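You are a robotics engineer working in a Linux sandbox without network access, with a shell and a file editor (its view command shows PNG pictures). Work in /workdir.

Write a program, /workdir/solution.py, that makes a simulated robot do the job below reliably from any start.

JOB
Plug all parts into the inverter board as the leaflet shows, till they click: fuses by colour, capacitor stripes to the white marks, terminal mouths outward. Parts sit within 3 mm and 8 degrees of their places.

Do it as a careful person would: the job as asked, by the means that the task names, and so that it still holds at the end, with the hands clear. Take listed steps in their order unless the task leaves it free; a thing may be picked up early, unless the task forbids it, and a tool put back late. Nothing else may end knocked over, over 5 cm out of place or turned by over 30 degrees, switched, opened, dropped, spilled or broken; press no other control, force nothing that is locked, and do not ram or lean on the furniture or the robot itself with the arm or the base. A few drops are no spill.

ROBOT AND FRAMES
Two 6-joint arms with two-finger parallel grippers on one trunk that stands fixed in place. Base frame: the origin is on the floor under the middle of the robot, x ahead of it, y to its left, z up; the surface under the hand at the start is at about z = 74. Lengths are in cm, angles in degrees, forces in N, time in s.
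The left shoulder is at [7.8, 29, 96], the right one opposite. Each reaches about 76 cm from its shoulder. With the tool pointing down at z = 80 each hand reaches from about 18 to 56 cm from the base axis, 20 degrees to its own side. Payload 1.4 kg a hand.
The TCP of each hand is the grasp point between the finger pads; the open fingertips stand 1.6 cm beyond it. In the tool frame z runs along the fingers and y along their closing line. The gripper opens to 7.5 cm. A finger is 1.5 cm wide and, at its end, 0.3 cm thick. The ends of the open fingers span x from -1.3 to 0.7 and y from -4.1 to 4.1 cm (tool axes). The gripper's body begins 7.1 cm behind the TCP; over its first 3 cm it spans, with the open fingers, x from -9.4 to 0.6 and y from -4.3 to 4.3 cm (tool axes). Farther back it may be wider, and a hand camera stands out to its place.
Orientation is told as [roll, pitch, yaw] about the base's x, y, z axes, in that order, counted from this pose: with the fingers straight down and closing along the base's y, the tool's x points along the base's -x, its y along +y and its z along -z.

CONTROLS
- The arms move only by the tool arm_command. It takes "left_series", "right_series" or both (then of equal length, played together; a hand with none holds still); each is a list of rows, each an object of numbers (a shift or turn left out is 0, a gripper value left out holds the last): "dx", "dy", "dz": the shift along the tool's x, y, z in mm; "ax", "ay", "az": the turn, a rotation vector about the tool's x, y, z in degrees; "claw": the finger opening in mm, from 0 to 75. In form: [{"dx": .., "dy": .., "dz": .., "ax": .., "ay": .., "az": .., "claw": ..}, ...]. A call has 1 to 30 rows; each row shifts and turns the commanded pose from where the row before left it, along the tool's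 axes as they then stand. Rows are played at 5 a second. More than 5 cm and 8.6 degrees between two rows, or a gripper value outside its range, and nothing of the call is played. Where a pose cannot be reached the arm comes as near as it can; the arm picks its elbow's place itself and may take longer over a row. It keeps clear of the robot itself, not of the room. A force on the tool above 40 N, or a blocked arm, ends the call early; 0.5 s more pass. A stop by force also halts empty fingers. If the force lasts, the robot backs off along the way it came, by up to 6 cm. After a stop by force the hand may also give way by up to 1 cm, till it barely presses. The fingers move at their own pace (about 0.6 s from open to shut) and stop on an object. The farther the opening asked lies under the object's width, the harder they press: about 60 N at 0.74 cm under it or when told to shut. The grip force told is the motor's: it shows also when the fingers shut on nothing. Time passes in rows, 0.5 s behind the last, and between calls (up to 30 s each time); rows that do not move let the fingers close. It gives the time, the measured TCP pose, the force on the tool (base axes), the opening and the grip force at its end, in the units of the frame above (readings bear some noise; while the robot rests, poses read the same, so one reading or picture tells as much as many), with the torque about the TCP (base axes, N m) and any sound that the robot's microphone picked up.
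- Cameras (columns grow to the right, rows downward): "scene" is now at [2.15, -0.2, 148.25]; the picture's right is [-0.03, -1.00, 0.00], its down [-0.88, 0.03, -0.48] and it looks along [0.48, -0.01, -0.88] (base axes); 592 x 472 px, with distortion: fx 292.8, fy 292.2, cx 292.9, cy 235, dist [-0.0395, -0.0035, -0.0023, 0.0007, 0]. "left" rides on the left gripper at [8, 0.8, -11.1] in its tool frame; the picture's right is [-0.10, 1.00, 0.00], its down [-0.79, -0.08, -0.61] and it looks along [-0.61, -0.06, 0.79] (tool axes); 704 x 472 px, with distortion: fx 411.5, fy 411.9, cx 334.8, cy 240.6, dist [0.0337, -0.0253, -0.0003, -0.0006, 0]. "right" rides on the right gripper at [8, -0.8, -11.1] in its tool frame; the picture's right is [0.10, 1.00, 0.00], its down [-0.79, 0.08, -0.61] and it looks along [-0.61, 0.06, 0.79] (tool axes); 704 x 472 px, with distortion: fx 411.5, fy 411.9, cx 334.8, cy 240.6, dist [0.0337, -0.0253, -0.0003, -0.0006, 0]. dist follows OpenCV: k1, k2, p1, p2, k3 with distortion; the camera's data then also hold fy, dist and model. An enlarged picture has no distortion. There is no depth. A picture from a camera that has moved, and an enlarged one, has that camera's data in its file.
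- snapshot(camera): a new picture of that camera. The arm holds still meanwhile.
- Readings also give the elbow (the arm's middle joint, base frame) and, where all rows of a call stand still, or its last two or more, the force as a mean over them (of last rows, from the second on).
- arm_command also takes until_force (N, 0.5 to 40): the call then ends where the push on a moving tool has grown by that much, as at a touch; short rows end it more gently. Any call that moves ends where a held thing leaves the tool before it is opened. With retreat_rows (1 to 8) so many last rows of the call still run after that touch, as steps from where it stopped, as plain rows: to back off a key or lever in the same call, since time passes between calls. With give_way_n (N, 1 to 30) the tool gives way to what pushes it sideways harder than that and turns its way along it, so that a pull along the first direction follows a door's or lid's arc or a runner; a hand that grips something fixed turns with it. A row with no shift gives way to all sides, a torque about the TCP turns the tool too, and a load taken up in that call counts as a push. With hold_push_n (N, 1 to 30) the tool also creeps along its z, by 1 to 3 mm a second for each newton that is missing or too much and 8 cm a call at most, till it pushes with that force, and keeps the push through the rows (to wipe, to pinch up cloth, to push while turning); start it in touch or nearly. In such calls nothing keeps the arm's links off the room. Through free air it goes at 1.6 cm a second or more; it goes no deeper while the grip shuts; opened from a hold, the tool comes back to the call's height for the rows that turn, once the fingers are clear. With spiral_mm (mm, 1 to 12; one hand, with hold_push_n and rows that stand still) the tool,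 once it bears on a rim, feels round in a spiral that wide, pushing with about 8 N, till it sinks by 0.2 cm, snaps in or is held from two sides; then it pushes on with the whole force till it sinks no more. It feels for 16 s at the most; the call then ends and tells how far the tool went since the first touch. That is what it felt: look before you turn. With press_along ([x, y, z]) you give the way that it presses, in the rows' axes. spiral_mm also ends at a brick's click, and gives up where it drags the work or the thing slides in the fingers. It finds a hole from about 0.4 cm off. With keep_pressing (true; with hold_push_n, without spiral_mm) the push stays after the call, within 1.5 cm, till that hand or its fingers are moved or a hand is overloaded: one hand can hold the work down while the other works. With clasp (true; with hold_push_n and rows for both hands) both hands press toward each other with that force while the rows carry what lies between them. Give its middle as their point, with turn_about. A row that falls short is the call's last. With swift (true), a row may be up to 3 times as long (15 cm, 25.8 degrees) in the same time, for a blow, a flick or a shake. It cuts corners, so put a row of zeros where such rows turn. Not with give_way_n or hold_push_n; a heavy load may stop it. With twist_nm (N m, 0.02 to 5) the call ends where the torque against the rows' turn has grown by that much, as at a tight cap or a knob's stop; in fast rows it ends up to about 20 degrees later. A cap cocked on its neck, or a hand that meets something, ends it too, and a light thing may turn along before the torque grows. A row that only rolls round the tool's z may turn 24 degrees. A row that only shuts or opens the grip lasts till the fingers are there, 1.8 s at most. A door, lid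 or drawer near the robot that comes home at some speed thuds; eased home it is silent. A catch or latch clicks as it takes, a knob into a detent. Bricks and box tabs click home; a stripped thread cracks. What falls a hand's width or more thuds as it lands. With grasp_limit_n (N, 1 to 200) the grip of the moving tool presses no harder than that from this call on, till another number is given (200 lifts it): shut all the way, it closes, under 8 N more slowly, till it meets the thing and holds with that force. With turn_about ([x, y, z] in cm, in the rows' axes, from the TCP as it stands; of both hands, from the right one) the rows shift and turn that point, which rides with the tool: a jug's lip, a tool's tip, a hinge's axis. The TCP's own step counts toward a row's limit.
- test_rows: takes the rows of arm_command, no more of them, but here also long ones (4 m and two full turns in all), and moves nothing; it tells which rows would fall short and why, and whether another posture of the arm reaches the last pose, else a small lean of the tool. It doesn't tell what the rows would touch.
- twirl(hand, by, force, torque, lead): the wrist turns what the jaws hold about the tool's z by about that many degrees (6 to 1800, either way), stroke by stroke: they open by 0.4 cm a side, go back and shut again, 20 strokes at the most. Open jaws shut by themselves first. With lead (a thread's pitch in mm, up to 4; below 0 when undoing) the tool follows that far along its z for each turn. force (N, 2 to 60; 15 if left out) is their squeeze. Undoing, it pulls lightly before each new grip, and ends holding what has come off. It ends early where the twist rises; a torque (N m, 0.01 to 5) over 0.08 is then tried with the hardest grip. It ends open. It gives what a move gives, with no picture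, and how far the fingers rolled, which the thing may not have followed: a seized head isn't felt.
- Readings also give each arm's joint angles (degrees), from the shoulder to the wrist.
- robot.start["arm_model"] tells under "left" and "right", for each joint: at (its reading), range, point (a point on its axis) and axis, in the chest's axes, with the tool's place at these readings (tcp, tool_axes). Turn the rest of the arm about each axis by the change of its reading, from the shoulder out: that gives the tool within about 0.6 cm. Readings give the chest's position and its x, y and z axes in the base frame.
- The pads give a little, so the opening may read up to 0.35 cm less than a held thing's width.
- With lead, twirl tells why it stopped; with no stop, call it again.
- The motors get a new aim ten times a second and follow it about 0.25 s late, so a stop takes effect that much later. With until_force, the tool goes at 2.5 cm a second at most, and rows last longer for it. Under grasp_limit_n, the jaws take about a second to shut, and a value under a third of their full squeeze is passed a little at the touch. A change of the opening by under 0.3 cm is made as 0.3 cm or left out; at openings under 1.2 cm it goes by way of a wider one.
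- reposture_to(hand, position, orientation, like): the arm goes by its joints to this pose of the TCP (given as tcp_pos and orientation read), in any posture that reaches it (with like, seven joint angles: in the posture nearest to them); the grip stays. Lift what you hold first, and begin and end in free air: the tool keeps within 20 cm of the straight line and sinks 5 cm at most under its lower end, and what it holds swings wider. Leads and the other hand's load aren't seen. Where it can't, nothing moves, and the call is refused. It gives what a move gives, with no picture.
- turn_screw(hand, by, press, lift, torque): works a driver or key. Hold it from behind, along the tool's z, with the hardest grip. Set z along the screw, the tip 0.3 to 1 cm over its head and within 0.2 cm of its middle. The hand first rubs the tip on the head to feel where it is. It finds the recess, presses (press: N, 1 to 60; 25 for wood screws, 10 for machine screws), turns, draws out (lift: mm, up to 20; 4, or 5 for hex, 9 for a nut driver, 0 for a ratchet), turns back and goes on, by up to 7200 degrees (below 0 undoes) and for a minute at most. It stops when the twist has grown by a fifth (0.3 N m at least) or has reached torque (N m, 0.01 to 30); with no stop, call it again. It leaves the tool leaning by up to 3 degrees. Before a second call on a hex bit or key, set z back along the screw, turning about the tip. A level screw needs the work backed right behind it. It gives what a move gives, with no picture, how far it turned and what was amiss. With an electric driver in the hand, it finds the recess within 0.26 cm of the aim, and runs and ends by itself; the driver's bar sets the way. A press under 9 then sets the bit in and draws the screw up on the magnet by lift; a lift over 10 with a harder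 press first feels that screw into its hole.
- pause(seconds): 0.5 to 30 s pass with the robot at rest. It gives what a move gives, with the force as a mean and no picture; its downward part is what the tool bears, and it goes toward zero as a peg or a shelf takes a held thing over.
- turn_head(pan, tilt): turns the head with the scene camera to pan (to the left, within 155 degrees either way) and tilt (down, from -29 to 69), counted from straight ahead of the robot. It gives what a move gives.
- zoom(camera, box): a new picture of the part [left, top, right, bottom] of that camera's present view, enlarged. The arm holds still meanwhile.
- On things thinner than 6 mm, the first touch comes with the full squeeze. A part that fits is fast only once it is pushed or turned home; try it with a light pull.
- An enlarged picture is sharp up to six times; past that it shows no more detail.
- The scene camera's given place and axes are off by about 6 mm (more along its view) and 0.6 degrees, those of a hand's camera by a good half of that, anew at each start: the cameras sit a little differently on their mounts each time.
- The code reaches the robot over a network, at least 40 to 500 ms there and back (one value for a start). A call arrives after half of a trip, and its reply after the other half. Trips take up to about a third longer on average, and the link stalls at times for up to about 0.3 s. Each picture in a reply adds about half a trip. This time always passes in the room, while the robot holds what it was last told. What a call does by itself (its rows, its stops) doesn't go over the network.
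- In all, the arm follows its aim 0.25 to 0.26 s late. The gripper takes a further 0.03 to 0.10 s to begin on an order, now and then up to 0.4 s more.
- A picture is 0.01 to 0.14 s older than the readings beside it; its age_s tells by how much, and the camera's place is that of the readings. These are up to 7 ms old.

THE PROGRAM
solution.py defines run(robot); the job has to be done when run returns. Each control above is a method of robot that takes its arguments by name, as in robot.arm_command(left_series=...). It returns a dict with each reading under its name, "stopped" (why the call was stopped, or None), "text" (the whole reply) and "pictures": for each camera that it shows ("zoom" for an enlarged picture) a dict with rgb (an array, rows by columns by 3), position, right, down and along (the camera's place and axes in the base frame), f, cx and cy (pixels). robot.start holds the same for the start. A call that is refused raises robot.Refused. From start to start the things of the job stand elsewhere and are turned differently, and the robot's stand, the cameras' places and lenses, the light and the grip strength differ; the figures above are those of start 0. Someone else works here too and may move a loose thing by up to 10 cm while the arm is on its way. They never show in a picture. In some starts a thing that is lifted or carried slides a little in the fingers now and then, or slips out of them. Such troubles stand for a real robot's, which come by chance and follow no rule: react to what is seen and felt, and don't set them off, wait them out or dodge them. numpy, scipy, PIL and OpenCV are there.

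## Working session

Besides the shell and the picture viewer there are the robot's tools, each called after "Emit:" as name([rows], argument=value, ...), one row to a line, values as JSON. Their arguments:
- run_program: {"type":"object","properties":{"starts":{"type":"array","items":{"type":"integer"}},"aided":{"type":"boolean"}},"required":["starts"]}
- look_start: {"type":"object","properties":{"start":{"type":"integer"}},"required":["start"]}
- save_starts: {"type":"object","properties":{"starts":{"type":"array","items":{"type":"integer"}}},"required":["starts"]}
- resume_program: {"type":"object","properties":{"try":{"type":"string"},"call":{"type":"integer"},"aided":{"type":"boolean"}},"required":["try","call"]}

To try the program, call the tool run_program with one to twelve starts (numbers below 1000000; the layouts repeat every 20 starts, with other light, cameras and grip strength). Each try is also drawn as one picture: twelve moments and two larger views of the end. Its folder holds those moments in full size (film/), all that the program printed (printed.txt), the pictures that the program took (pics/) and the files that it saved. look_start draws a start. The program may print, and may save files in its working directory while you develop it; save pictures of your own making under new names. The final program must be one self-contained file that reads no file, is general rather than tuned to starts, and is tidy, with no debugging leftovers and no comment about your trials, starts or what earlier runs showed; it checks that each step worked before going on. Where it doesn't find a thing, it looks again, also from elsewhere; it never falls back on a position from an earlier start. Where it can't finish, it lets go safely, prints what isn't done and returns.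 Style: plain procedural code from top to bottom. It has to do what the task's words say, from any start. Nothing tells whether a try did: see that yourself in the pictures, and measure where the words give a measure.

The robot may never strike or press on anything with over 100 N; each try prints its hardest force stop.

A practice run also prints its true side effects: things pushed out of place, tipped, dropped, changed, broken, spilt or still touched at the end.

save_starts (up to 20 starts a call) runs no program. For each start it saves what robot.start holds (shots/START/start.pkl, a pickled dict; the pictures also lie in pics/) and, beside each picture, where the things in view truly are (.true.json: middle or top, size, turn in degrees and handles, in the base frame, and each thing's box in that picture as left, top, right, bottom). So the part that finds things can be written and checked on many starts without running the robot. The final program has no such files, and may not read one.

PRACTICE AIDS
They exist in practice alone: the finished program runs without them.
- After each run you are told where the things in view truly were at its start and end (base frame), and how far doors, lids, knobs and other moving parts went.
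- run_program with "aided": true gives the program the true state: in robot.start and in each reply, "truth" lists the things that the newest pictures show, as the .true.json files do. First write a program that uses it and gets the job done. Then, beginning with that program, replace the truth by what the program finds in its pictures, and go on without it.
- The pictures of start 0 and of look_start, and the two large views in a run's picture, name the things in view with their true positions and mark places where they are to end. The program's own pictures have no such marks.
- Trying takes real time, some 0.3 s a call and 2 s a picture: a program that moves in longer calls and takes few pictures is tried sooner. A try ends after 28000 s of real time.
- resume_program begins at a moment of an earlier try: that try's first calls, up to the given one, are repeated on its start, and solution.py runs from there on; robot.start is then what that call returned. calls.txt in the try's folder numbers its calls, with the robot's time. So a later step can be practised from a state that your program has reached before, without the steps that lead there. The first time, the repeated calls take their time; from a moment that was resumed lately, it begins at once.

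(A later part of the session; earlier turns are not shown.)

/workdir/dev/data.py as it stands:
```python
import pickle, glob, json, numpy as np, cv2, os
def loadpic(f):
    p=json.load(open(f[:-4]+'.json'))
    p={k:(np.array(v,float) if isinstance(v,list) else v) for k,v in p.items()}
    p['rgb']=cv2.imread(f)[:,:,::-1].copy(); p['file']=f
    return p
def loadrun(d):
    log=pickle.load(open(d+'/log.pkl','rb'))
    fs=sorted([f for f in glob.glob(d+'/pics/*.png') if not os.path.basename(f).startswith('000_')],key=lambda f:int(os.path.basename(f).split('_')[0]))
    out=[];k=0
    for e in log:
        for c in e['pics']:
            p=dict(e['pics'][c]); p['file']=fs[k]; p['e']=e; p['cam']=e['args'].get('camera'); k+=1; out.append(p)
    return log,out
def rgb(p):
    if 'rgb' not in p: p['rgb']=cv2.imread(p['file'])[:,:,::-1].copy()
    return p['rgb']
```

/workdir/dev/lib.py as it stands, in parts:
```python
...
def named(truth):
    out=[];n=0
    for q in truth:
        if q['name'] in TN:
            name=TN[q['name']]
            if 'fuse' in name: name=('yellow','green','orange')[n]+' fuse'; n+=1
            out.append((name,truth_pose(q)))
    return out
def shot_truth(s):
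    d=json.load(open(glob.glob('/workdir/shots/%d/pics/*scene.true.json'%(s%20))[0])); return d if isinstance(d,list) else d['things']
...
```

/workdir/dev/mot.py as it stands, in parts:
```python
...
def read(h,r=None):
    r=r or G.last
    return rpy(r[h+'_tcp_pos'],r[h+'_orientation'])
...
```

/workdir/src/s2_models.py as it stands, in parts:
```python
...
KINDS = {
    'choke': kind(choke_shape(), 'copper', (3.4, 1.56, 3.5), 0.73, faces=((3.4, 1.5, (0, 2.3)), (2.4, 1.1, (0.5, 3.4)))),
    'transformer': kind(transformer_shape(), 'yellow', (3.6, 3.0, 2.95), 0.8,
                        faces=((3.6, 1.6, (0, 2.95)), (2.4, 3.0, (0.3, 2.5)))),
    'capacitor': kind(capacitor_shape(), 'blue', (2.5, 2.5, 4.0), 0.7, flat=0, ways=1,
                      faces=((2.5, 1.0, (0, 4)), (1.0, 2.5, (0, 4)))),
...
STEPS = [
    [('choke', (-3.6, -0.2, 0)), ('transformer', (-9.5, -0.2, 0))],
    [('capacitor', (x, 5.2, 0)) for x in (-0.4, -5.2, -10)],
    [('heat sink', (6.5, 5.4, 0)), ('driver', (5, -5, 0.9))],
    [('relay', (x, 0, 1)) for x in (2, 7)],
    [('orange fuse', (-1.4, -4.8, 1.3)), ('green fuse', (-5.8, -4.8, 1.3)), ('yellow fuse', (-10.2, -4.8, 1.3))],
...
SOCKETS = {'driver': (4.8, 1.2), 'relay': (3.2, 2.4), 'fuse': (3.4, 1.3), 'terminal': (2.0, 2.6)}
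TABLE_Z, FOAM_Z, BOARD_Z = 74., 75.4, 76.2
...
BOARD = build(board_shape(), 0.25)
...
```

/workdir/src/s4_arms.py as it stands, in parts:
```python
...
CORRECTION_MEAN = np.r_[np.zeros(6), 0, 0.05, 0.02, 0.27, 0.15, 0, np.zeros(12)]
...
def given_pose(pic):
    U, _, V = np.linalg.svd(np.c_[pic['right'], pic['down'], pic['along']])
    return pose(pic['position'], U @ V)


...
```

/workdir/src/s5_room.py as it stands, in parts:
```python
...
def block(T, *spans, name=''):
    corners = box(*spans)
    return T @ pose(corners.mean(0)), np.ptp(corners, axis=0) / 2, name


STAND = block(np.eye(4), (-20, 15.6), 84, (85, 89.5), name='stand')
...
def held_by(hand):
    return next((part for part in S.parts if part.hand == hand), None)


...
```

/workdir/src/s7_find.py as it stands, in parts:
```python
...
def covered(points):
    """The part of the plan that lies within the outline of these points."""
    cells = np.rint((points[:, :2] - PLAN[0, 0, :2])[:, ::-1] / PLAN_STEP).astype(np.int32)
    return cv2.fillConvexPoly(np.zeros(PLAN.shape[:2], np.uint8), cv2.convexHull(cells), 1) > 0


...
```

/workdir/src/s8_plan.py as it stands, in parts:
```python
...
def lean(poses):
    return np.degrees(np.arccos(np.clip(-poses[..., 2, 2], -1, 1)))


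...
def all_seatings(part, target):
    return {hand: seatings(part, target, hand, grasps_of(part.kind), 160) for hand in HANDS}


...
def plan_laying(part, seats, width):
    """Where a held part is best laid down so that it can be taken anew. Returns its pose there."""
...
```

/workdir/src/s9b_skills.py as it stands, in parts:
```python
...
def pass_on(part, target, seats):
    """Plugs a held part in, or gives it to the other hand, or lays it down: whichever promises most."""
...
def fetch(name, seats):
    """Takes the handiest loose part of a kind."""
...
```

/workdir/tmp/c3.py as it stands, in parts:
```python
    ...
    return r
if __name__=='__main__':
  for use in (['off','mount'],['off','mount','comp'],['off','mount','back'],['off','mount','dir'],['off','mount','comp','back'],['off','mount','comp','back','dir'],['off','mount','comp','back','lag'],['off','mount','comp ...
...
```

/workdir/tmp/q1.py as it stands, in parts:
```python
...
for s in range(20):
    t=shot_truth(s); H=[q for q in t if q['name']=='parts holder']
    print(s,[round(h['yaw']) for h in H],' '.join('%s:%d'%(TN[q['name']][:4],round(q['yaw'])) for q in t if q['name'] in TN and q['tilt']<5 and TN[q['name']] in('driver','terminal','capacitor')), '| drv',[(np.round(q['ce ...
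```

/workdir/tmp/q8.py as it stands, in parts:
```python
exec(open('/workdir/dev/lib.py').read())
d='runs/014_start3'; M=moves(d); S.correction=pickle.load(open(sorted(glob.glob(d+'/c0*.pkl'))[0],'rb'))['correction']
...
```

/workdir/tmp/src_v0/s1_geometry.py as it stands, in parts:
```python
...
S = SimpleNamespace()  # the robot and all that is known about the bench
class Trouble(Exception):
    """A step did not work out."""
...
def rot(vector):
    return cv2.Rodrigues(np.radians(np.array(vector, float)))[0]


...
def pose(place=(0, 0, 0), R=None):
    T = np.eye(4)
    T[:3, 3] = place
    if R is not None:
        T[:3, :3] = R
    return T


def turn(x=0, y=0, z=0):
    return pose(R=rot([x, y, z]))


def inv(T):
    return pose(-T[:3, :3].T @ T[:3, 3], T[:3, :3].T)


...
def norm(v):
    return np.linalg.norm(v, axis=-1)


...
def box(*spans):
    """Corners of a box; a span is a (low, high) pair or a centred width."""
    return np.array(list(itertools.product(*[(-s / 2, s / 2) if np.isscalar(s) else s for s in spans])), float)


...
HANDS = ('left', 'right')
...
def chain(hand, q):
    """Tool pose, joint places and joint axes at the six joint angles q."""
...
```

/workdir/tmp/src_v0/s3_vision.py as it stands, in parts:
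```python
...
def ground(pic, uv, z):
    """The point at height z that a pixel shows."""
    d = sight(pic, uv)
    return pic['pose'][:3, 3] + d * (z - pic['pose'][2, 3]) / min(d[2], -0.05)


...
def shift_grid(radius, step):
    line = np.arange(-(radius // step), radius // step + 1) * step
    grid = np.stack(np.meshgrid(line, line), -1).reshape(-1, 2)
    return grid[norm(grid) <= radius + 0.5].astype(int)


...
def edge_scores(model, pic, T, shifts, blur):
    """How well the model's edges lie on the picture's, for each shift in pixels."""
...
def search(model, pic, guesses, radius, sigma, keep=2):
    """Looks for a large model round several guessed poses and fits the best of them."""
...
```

View /workdir/tmp/m.png

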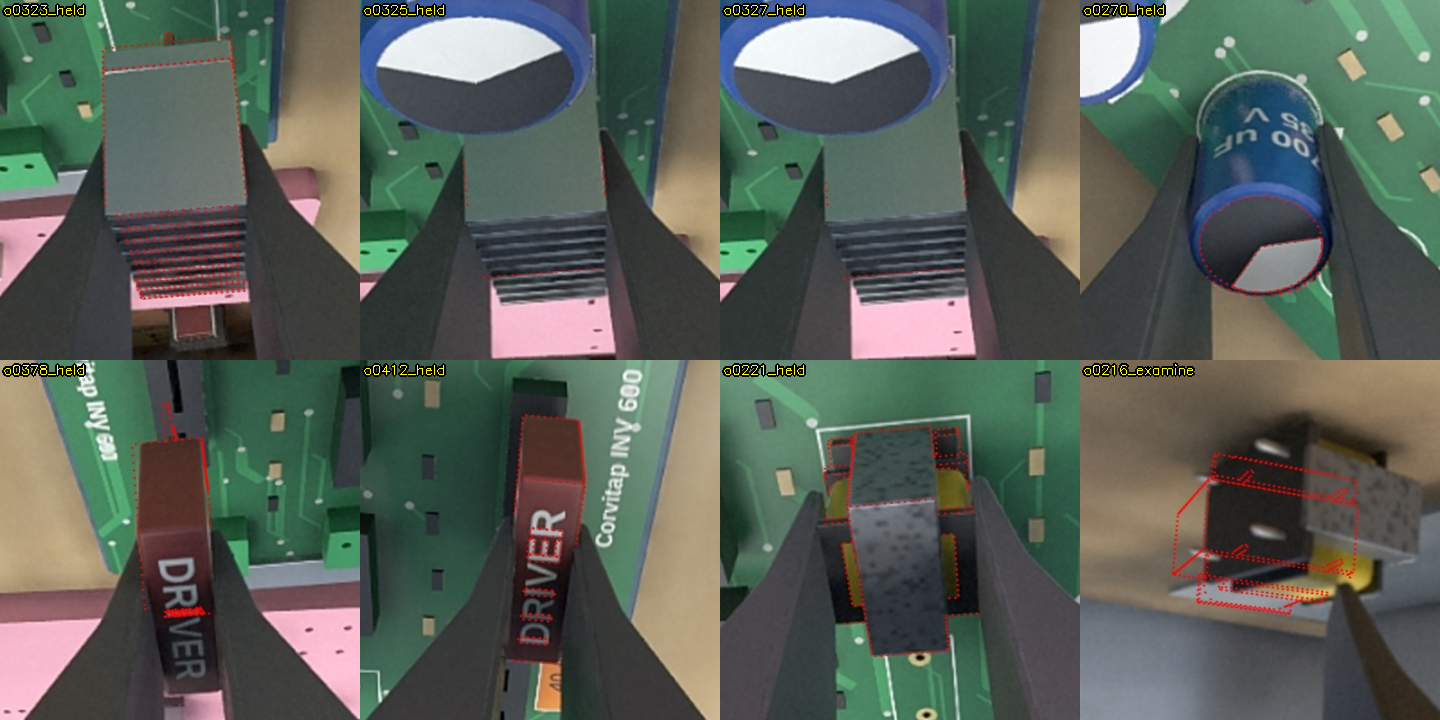

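```bash
cd /workdir; export OMP_NUM_THREADS=1; cat > dev/ed.py <<'E'
def sub(f,a,b):
    f='/workdir/src/'+f; import glob; f=glob.glob(f+'*')[0]
    s=open(f).read(); assert s.count(a)==1,(f,a,s.count(a)); open(f,'w').write(s.replace(a,b))
def redef(f,name,new):
    """Replaces a top-level function."""
    import glob,re; f=glob.glob('/workdir/src/'+f+'*')[0]; s=open(f).read()
    m=re.search(r'^def %s\(.*?(?=\n\n\n|\Z)'%name,s,re.S|re.M); assert m,name
    tail='\n' if m.end()==len(s) else ''
    open(f,'w').write(s[:m.start()]+new.strip('\n')+tail+s[m.end():])
E
cat > tmp/p1.py <<'E'
exec(open('/workdir/dev/lib.py').read())
import time
def mock(s):
    t=shot_truth(s); H=[q for q in t if q['name']=='parts holder']
    S.correction={h:CORRECTION_MEAN.copy() for h in HANDS}; S.misses=[]
    p=loadpic(glob.glob('/workdir/shots/%d/pics/*scene.png'%s)[0]); p['pose']=given_pose(p); p['hiders']=[]
    r,g,b=np.moveaxis(p['rgb'].astype(float),-1,0); green=cv2.morphologyEx(((g>1.35*r)&(g>1.1*b)).astype(np.uint8),cv2.MORPH_CLOSE,np.ones((5,5)))
    _,_,st,mid=cv2.connectedComponentsWithStats(green); c=ground(p,mid[1+st[1:,4].argmax()],BOARD_Z)
    cand=[pose([x,y,BOARD_Z],rot([0,0,-90])) for x in(37.5,42.5,47.5) for y in(-9.5,-4.5,.5,5.5)]
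    S.board=max(cand,key=lambda T:edge_scores(BOARD,p,T,shift_grid(5,1),1).max()-norm(T[:3,3]-c)*.005)
    S.fixtures = [block(np.eye(4), (0, 200), 400, (0, TABLE_Z), name='bench'), STAND, block(S.board, 30.4, 17.8, (-2.2, -0.9), name='base'), block(S.board, 27, 16, (-2.2, 0), name='board')]
    S.fixtures += [block(S.board @ pose([x, 0, 0]), 1.5, 14, (-1, 0.3), name='clamp') for x in (-13.95, 13.95)]
    S.fixtures += [block(S.board @ pose([x, y, 0]), *SOCKETS[name.split()[-1]], (0, z), name='socket') for name, (x, y, z) in itertools.chain(*STEPS) if z]
    for q in H: S.fixtures.append(block(pose(q['centre'],rot([0,0,q['yaw']])),12.4,28,1.4,name='holder'))
    bx,by=S.board[:2,3]
    S.fixtures.append(block(pose([bx+22,by,74])@turn(y=10),(0,14),36,(0,29),name='leaflet'))
    S.fixtures.append(block(pose([bx-8,by+43.5,74]),20,12,(0,2.4),name='thing'))
    S.bench=covered(box((bx-21,90),(-41,70),(0,)))
    S.parts=[SimpleNamespace(name=n,kind=KINDS[n],pose=T,hand=None,hold=None,seated=False,firm=True,laid=0) for n,T in named(t)]
def dry(s):
    mock(s); out=[]; t0=time.time(); G_=globals()
    def pick(part,take): part.hand,part.hold=take[1],inv(take[2]); out[-1]+=take[1][0]+'%d'%lean(part.pose@take[2]); S.w=take[3]
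    def hand_over(part,seat,where): part.hand,part.hold=seat[1],inv(seat[2]); out[-1]+='H'; S.w=seat[3]
    def lay_down(part,seats): part.pose=plan_laying(part,seats,S.w); part.hand=None; part.laid+=1; out[-1]+='P>'
    def plug(part,target): part.hand,part.pose,part.seated=None,target,True; out[-1]+='/%d'%lean(target@inv(part.hold))
    G_.update(pick=pick,hand_over=hand_over,lay_down=lay_down,plug=plug,say=lambda *a:0,gap=lambda h:S.w-.08)
    for name,slot in itertools.chain(*STEPS):
        target=S.board@pose(slot); ps=[p for p in S.parts if p.name==name and not p.seated]
        if not ps: continue
        seats=all_seatings(ps[0],target); out.append(name[:4]+':'); where=[p.pose[:2,3].round() for p in ps]
        try:
            for n in range(9):
                part=held_by('left') or held_by('right')
                pass_on(part,target,seats) if part else fetch(name,seats)
                if any(p.seated and p.pose is target for p in S.parts): break
            else: raise Trouble('loop')
        except Trouble as e:
            out[-1]+='FAIL(%s %s)'%(e,where); p=ps[0]; p.hand,p.pose,p.seated=None,target,True; S.parts=[q for q in S.parts if q.pose is not None]
    print(s,S.board[:2,3],'%.0fs'%(time.time()-t0),' '.join(out),flush=True)
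if __name__=='__main__':
    for s in map(int,sys.argv[1:]): dry(s)
E
python3 -m cProfile -s tottime tmp/p1.py 0 | head -24 | cut -c1-200
```

```text
0 [42.5 -4.5] 83s chok:l0H/0 tran:r40P>r0H/0 capa:r0/0 capa:l0/0 capa:l10H/19 heat:r10H/40 driv:r10H/10 rela:r0/0 rela:r20H/30 oran:l0/0 gree:l3H/10 yell:l3H/0 term:r0/0 term:l9P>l10H/10
         10689463 function calls (10674834 primitive calls) in 85.126 seconds

   Ordered by: internal time

   ncalls  tottime  percall  cumtime  percall filename:lineno(function)
   326963   27.696    0.000   27.696    0.000 {method 'reduce' of 'numpy.ufunc' objects}
      280   15.533    0.055   48.457    0.173 <string>:1429(between_hands)
    40576    3.658    0.000    4.352    0.000 <string>:886(<genexpr>)
     5814    3.568    0.001    4.120    0.001 <string>:859(placed)
    10144    3.531    0.000    8.194    0.001 <string>:882(clearance)
    68690    2.098    0.000    2.905    0.000 _index_tricks_impl.py:344(__getitem__)
      111    2.078    0.019   14.968    0.135 <string>:1326(grasps_of)
     1020    1.846    0.002    2.330    0.002 <string>:119(inverse)
      654    1.834    0.003    4.467    0.007 <string>:896(apart)
    52345    1.611    0.000    5.229    0.000 numeric.py:1556(cross)
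    98849    1.485    0.000    1.485    0.000 {Rodrigues}
       21    1.274    0.061    3.384    0.161 <string>:1347(loose_grasps)
   314944    1.259    0.000    2.025    0.000 numeric.py:1420(normalize_axis_tuple)
    63312    1.129    0.000    3.440    0.000 _linalg.py:2623(norm)
   225887    0.975    0.000    1.349    0.000 _twodim_base_impl.py:176(eye)
   157472    0.845    0.000    3.279    0.000 numeric.py:1482(moveaxis)
   121991    0.756    0.000    0.756    0.000 {built-in method builtins.abs}
   518696    0.738    0.000    0.738    0.000 {built-in method numpy.array}
```

```bash
cd /workdir; wc src/*; cat src/s1_geometry.py src/s4_arms.py
```

```text
  149   759  4993 src/s1_geometry.py
  224  1533 11024 src/s2_models.py
  197  1381  9067 src/s3_vision.py
  244  1327 10155 src/s4_arms.py
  176  1082  7777 src/s5_room.py
  101   591  4699 src/s6_setup.py
  217  1542 11719 src/s7_find.py
  236  1835 13169 src/s8_plan.py
  166   937  7231 src/s9a_track.py
  258  1373 11007 src/s9b_skills.py
 1968 12360 90841 total
"""Plugs all parts into the inverter board, in the leaflet's order.

Lengths are in cm and angles in degrees. A pose is a 4x4 matrix. The world frame is the base frame, made exact on
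the board: all cameras and both arms are calibrated against it.
"""
import itertools
from types import SimpleNamespace

import cv2
import numpy as np
from scipy.spatial import ConvexHull
from scipy.spatial.transform import Rotation

S = SimpleNamespace()  # the robot and all that is known about the bench


class Trouble(Exception):
    """A step did not work out."""


# ---------------------------------------------------------------- geometry

def rot(vector):
    return cv2.Rodrigues(np.radians(np.array(vector, float)))[0]


def rotvec(R):
    return np.degrees(Rotation.from_matrix(R).as_rotvec())


def pose(place=(0, 0, 0), R=None):
    T = np.eye(4)
    T[:3, 3] = place
    if R is not None:
        T[:3, :3] = R
    return T


def turn(x=0, y=0, z=0):
    return pose(R=rot([x, y, z]))


def inv(T):
    return pose(-T[:3, :3].T @ T[:3, 3], T[:3, :3].T)


def carry(T, points):
    return np.asarray(points) @ T[:3, :3].T + T[:3, 3]


def nudge(T, step):
    """T shifted and turned along its own axes."""
    return T @ pose(step[:3], rot(step[3:]))


def offset(A, B):
    """The nudge that takes A to B."""
    D = inv(A) @ B
    return np.r_[D[:3, 3], rotvec(D[:3, :3])]


def between(A, B, share):
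    return nudge(A, offset(A, B) * share)


def norm(v):
    return np.linalg.norm(v, axis=-1)


def unit(v):
    return v / norm(v)[..., None]


def box(*spans):
    """Corners of a box; a span is a (low, high) pair or a centred width."""
    return np.array(list(itertools.product(*[(-s / 2, s / 2) if np.isscalar(s) else s for s in spans])), float)


def rod(rings, corners=24, arc=None):
    """Corners of a round body about z, from (radius, height) rings."""
    a = np.radians(np.arange(corners) * 360 / corners if arc is None else np.linspace(*arc, corners))
    return np.vstack([np.c_[r * np.cos(a), r * np.sin(a), np.full(corners, z)] for r, z in rings])


def planes(points):
    faces = ConvexHull(points).equations
    return faces[np.unique(faces.round(4) + 0., axis=0, return_index=True)[1]]


# ---------------------------------------------------------------- the arms

HANDS = ('left', 'right')
SIDE = {'left': 1, 'right': -1}
OTHER = {'left': 'right', 'right': 'left'}
DOWN = np.diag([-1., 1, -1])
LOW = np.array([-148., -88, 10, -88, 12, -118])
HIGH = np.array([173., 118, 175, 88, 168, 118])


def chain(hand, q):
    """Tool pose, joint places and joint axes at the six joint angles q."""
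    s = SIDE[hand]
    places = np.array([[6, 30 * s, 96], [8, 30 * s, 96], [8, 30 * s, 122.4], [32.5, 30 * s, 128.4],
                       [32.5, 30 * s, 121], [32.5, 30 * s, 121]])
    axes = np.array([[0., 0, -s], [0, 1, 0], [0, 1, 0], [0, 1, 0], [s, 0, 0], [0, 0, s]])
    T = np.eye(4)
    for j, angle in enumerate(q - np.array([0, 0, 90, 90, 90, 0])):
        R = rot(axes[j] * angle)
        link = pose(places[j] - R @ places[j], R)
        places[j], axes[j] = carry(T, places[j]), T[:3, :3] @ axes[j]
        T = T @ link
    return T @ pose([28.1, 30 * s, 104.37], DOWN), places, axes


def forward(hand, q):
    return chain(hand, q)[0]


def inverse(hand, T):
    """Joint angles for a tool pose, or for a stack of them. Out of reach, the elbow's angle is out of range."""
    s, x, z = SIDE[hand], T[..., :3, 0], T[..., :3, 2]
    wrist = T[..., :3, 3] - 16.63 * z - 4.4 * x - [6, 30 * s, 96]
    swing = np.arctan2(wrist[..., 1], wrist[..., 0])
    cos, sin = np.cos(swing), np.sin(swing)
    pitch = np.arctan2(-z[..., 0] * cos - z[..., 1] * sin, -z[..., 2])
    out = np.hypot(wrist[..., 0], wrist[..., 1]) - 2 + 7.4 * np.sin(pitch)
    up = wrist[..., 2] + 7.4 * np.cos(pitch)
    upper, fore = 26.4, np.hypot(24.5, 6)
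    c = (out ** 2 + up ** 2 - upper ** 2 - fore ** 2) / (2 * upper * fore)
    bend = np.arccos(np.clip(c, -1, 1))
    shoulder = np.arctan2(out, up) - np.arctan2(fore * np.sin(bend), upper + fore * np.cos(bend))
    elbow = np.where(c > 1, -c, bend + np.arctan2(6, 24.5))
    axis = np.stack([cos * np.cos(pitch), sin * np.cos(pitch), -np.sin(pitch)], -1)
    roll = np.arctan2(-(axis * T[..., :3, 1]).sum(-1), -(axis * x).sum(-1))
    lean = np.arcsin(np.clip(z[..., 1] * cos - z[..., 0] * sin, -1, 1))
    return np.degrees(np.stack([-s * swing, shoulder, elbow, np.pi + pitch - shoulder - elbow,
                                np.pi / 2 + s * lean, s * roll], -1))


def slack(q):
    """How far the nearest joint is from its end; an almost straight elbow counts as at its end."""
    return np.minimum(np.minimum(q - LOW, HIGH - q).min(-1), q[..., 2] - 16)


def joint_twists(hand, q, frame):
    """How a frame fixed to the tool is nudged by one degree of each joint (6 x 6)."""
    tool, places, axes = chain(hand, q)
    T = tool @ frame
    return np.c_[np.radians(np.cross(axes, T[:3, 3] - places)) @ T[:3, :3], axes @ T[:3, :3]].T


# ---------------------------------------------------------------- readings and calibration
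# Each arm has 24 corrections: joint offsets, joint give under load, a nudge of its base and one of its camera.

CORRECTION_MEAN = np.r_[np.zeros(6), 0, 0.05, 0.02, 0.27, 0.15, 0, np.zeros(12)]
CORRECTION_SIGMA = np.r_[0.7, 0.5, 0.5, 2.5, 1.8, 1.5, 0.01, 0.04, 0.04, 0.12, 0.2, 0.01,
                         1.2, 0.7, 0.7, 0.4, 0.5, 0.5, 0.3, 0.3, 0.3, 0.25, 0.25, 0.25]
BACKLASH = np.array([0.17, 0.07, 0.02, 0.05, 0.05, 0.06])
STIFFNESS = np.array([80, 80, 80, 10, 10, 10])  # N m per radian


def call(name, **arguments):
    reply = getattr(S.robot, name)(**arguments)
    if 'left_tcp_pos' in reply:
        S.now = reply
    return reply


def read_tool(hand):
    R = Rotation.from_euler('xyz', S.now[hand + '_orientation'], degrees=True).as_matrix()
    return pose(S.now[hand + '_tcp_pos'], R @ DOWN)


def gap(hand):
    return S.now[hand + '_finger_gap']


def joints(hand):
    """The joint readings, made finer with the reading of the tool's place."""
    q = np.delete(S.now[hand + '_joint angles'], 2)
    miss = carry(inv(forward(hand, q)), S.now[hand + '_tcp_pos'])
    return q + np.linalg.lstsq(joint_twists(hand, q, np.eye(4))[:3], miss, rcond=0.05)[0]


def loads(hand, q):
    """The torque (N m) that the arm's weight puts on each joint."""
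    tool, places, axes = chain(hand, q)
    centres = np.vstack([(places[1:4] + places[2:5]) / 2, places[4], carry(tool, [-3.5, 0, -9])])
    weights = np.array([0.128, 0.098, 0.044, 0.039, 0.078]) * (np.arange(1, 6) >= np.arange(6)[:, None])
    arms = ((centres - places[:, None]) * weights[..., None]).sum(1)
    return arms[:, 0] * axes[:, 1] - arms[:, 1] * axes[:, 0]


def stand(hand):
    shoulder = pose([6, 30 * SIDE[hand], 96])
    return nudge(shoulder, S.correction[hand][12:18]) @ inv(shoulder)


def mount(hand):
    return nudge(S.mount[hand], S.correction[hand][18:])


def true_joints(hand, q):
    return q + S.correction[hand][:6] + S.correction[hand][6:12] * loads(hand, q)


def settled_joints(hand):
    """The joint readings, less the play that the last motion has taken up."""
    q = joints(hand)
    return q - BACKLASH * S.way[hand]


def tool_at(hand, q):
    return stand(hand) @ forward(hand, true_joints(hand, q))


def tool(hand):
    """Where the tool truly is."""
    return tool_at(hand, settled_joints(hand))


def rough_joints(hand, T):
    """The readings at which the tool is about at T, or at each of a stack of poses."""
    c = S.correction[hand]
    return inverse(hand, inv(stand(hand)) @ T) - c[:6] - c[6:12] * [0, 10, 5.2, 0.4, 0, 0]


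def solve(hand, T):
    """The readings at which the tool is truly at T."""
    q = rough_joints(hand, T)
    return q + inverse(hand, inv(stand(hand)) @ T) - true_joints(hand, q)


def weigh(information, shift, angle):
    """A whitening matrix for a fit, with a floor under its errors."""
    spread = np.linalg.inv(information + 1e-4 * np.eye(6)) + np.diag([shift ** 2] * 3 + [angle ** 2] * 3)
    return np.linalg.cholesky(np.linalg.inv(spread)).T


def calibrate(hand):
    """Fits the arm's corrections to all sightings of the board and of the hand's own fingers."""
    for _ in range(3):
        c = S.correction[hand]
        A, b = [np.diag(1 / CORRECTION_SIGMA)], [(CORRECTION_MEAN - c) / CORRECTION_SIGMA]
        for q, seen, white in S.sightings[hand][-60:] + S.finger_sightings[hand]:
            frame = mount(hand) @ seen
            J = np.zeros((6, 24))
            J[:, 18:] = lever(seen)
            if q is None:
                miss = offset(frame, np.eye(4))
            else:
                miss = offset(tool_at(hand, q) @ frame, S.board)
                J[:, :6] = joint_twists(hand, true_joints(hand, q), frame)
                J[:, 6:12] = J[:, :6] * loads(hand, q)
                J[:, 12:18] = lever(inv(pose([6, 30 * SIDE[hand], 96])) @ S.board)
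            trust = 1 if _ == 0 else 1 / np.sqrt(1 + norm(white @ miss) ** 2 / 25)
            A.append(trust * white @ J)
            b.append(trust * white @ miss)
        S.correction[hand] = c + np.linalg.lstsq(np.vstack(A), np.concatenate(b), rcond=None)[0]


def lever(T):
    """How a frame that lies at T in another is nudged by a nudge of that other (6 x 6)."""
    R = T[:3, :3]
    return np.block([[R.T, (np.radians(np.cross(np.eye(3), T[:3, 3])) @ R).T], [np.zeros((3, 3)), R.T]])


# ---------------------------------------------------------------- pictures

def given_pose(pic):
    U, _, V = np.linalg.svd(np.c_[pic['right'], pic['down'], pic['along']])
    return pose(pic['position'], U @ V)


def hiders(skip=None):
    """The hands, the fixtures and the parts that are held or seated, as solids in the world."""
    solids = [s for hand in HANDS for s in moved(hand_solids(gap(hand)), tool(hand), 0.06)]
    solids += [planes(carry(T, box(*(2 * half - 0.1)))) for T, half, name in S.fixtures
               if name in ('stand', 'holder', 'base', 'board', 'socket')]
    for part in S.parts:
        if (part.seated or part.hand) and part is not skip:
            T = tool(part.hand) @ part.hold if part.hand else part.pose
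            solids += moved([planes(box(*part.kind.size[:2], (0, part.kind.size[2])))], T, 0.08)
    return solids


def dress(pic, camera, skip):
    pic = dict(pic, camera=camera, hiders=hiders(skip))
    pic['pose'] = S.scene_fix @ given_pose(pic) if camera == 'scene' else tool(camera) @ mount(camera)
    return pic


def snapshot(camera, skip=None):
    pic = dress(call('snapshot', camera=camera)['pictures'][camera], camera, skip)
    S.lens[camera] = pic
    return pic


def zoom(camera, point, times, skip=None):
    """An enlarged picture round a point of the world."""
    whole = dict(S.lens[camera])
    if camera != 'scene':
        whole['pose'] = tool(camera) @ mount(camera)
    size = np.array(whole['rgb'].shape[1::-1])
    corner = np.clip(pixel(whole, point) - size / times / 2, 0, size - size / times)
    reply = call('zoom', camera=camera, box=[int(v) for v in (*corner, *(corner + size / times))])
    return dress(reply['pictures']['zoom'], camera, skip)


# ---------------------------------------------------------------- moving
# S.aim holds the commanded joints. Friction keeps each joint behind its aim by S.lag, so fine moves aim that far ahead.

def rows_to(hand, aims):
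    """Rows that take the commanded pose through the given joint angles."""
    rows, q, A = [], S.aim[hand], forward(hand, S.aim[hand])
    for aim in aims:
        for count in itertools.count(1):
            poses = [A] + [forward(hand, q + (aim - q) * (k + 1) / count) for k in range(count)]
            steps = np.array([offset(a, b) for a, b in zip(poses, poses[1:])])
            if norm(steps[:, :3]).max() < 4 and norm(steps[:, 3:]).max() < 8.4:
                break
        rows += [dict(zip(('dx', 'dy', 'dz', 'ax', 'ay', 'az'), (s * [10, 10, 10, 1, 1, 1]).tolist())) for s in steps]
        q, A = aim, poses[-1]
    return rows


def play(hand, aims, claw=None, rest=1, **options):
    """Plays a path of commanded joint angles. Returns the text of the replies."""
    aims = [np.clip(aim, LOW + 0.3, HIGH - 0.3) for aim in aims]
    rows = rows_to(hand, aims) + [{'dx': 0.} for _ in range(rest)]
    if claw is not None:
        rows[0]['claw'] = float(np.clip(10 * claw, 0, 75))
    before, text = joints(hand), ''
    S.aim[hand] = aims[-1] if aims else S.aim[hand]
    for first in range(0, len(rows), 30):
        reply = call('arm_command', **{hand + '_series': rows[first:first + 30]}, **options)
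        text += reply['text']
        if reply['stopped']:
            S.aim[hand], S.adrift[hand] = joints(hand), True
            raise Trouble('the %s arm was stopped: %s' % (hand, reply['stopped']))
    q = joints(hand)
    ahead = S.aim[hand] - q
    S.way[hand] = np.where(abs(q - before) > 0.15, np.sign(np.where(abs(ahead) > 0.2, ahead, q - before)), S.way[hand])
    return text


def anchor(hand):
    """Makes the commanded pose a known one again. The hand has to be in free air."""
    q = np.clip(joints(hand), LOW + 1, HIGH - 1)
    T = forward(hand, q)
    angles = Rotation.from_matrix(T[:3, :3] @ DOWN).as_euler('xyz', degrees=True)
    try:
        call('reposture_to', hand=hand, position=T[:3, 3].tolist(), orientation=angles.tolist(),
             like=np.insert(q, 2, 0).tolist())
        S.adrift[hand] = False
    except S.robot.Refused:
        pass
    S.aim[hand] = q


def leading(hand, path):
    """Aims that make the joints follow a path of wanted angles in spite of their friction, and their ways of turning."""
    path = np.vstack([settled_joints(hand), path])
    way = np.sign(path[-1] - path[0]) * (abs(path[-1] - path[0]) > 0.12)
    lead = way * (np.where(way > 0, *S.lag[hand]) + BACKLASH)
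    aims = path + np.where(way == 0, S.way[hand] * BACKLASH, lead)
    return list(aims), way


def thrust(hand, point, force):
    """How far the aims have to lead the soft joints to press straight down on a point with that force."""
    arms = np.degrees(joint_twists(hand, joints(hand), inv(tool(hand)) @ pose(point))[2]) / 100
    return np.degrees(-force * arms / STIFFNESS)


def glide(hand, goal, speed=2.5, learn=True, push=None, **options):
    """Moves the tool in a straight line to a true pose, at so many cm a second, and then adds a thrust, if any."""
    start, before = tool(hand), joints(hand)
    step = offset(start, goal)
    count = int(max(norm(step[:3]) * 5 / speed, norm(step[3:]) / speed, 1.5) + 0.5)
    aims, way = leading(hand, [solve(hand, between(start, goal, (k + 1) / count)) for k in range(count)])
    if push is not None:
        aims += [aims[-1] + push * share for share in (0, 0.33, 0.67, 1)]
    text = play(hand, aims, **{'rest': 2, **options})
    if learn:
        lag = (S.aim[hand] - joints(hand)) * way
        for side, known in zip((1, -1), S.lag[hand]):
            known += np.where((way == side) & (abs(joints(hand) - before) > 0.8), 0.5 * (np.clip(lag, 0, 2.2) - known), 0)
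    return text


def grip(hand, opening, **options):
    return play(hand, [], claw=opening, rest=3, **options)
```

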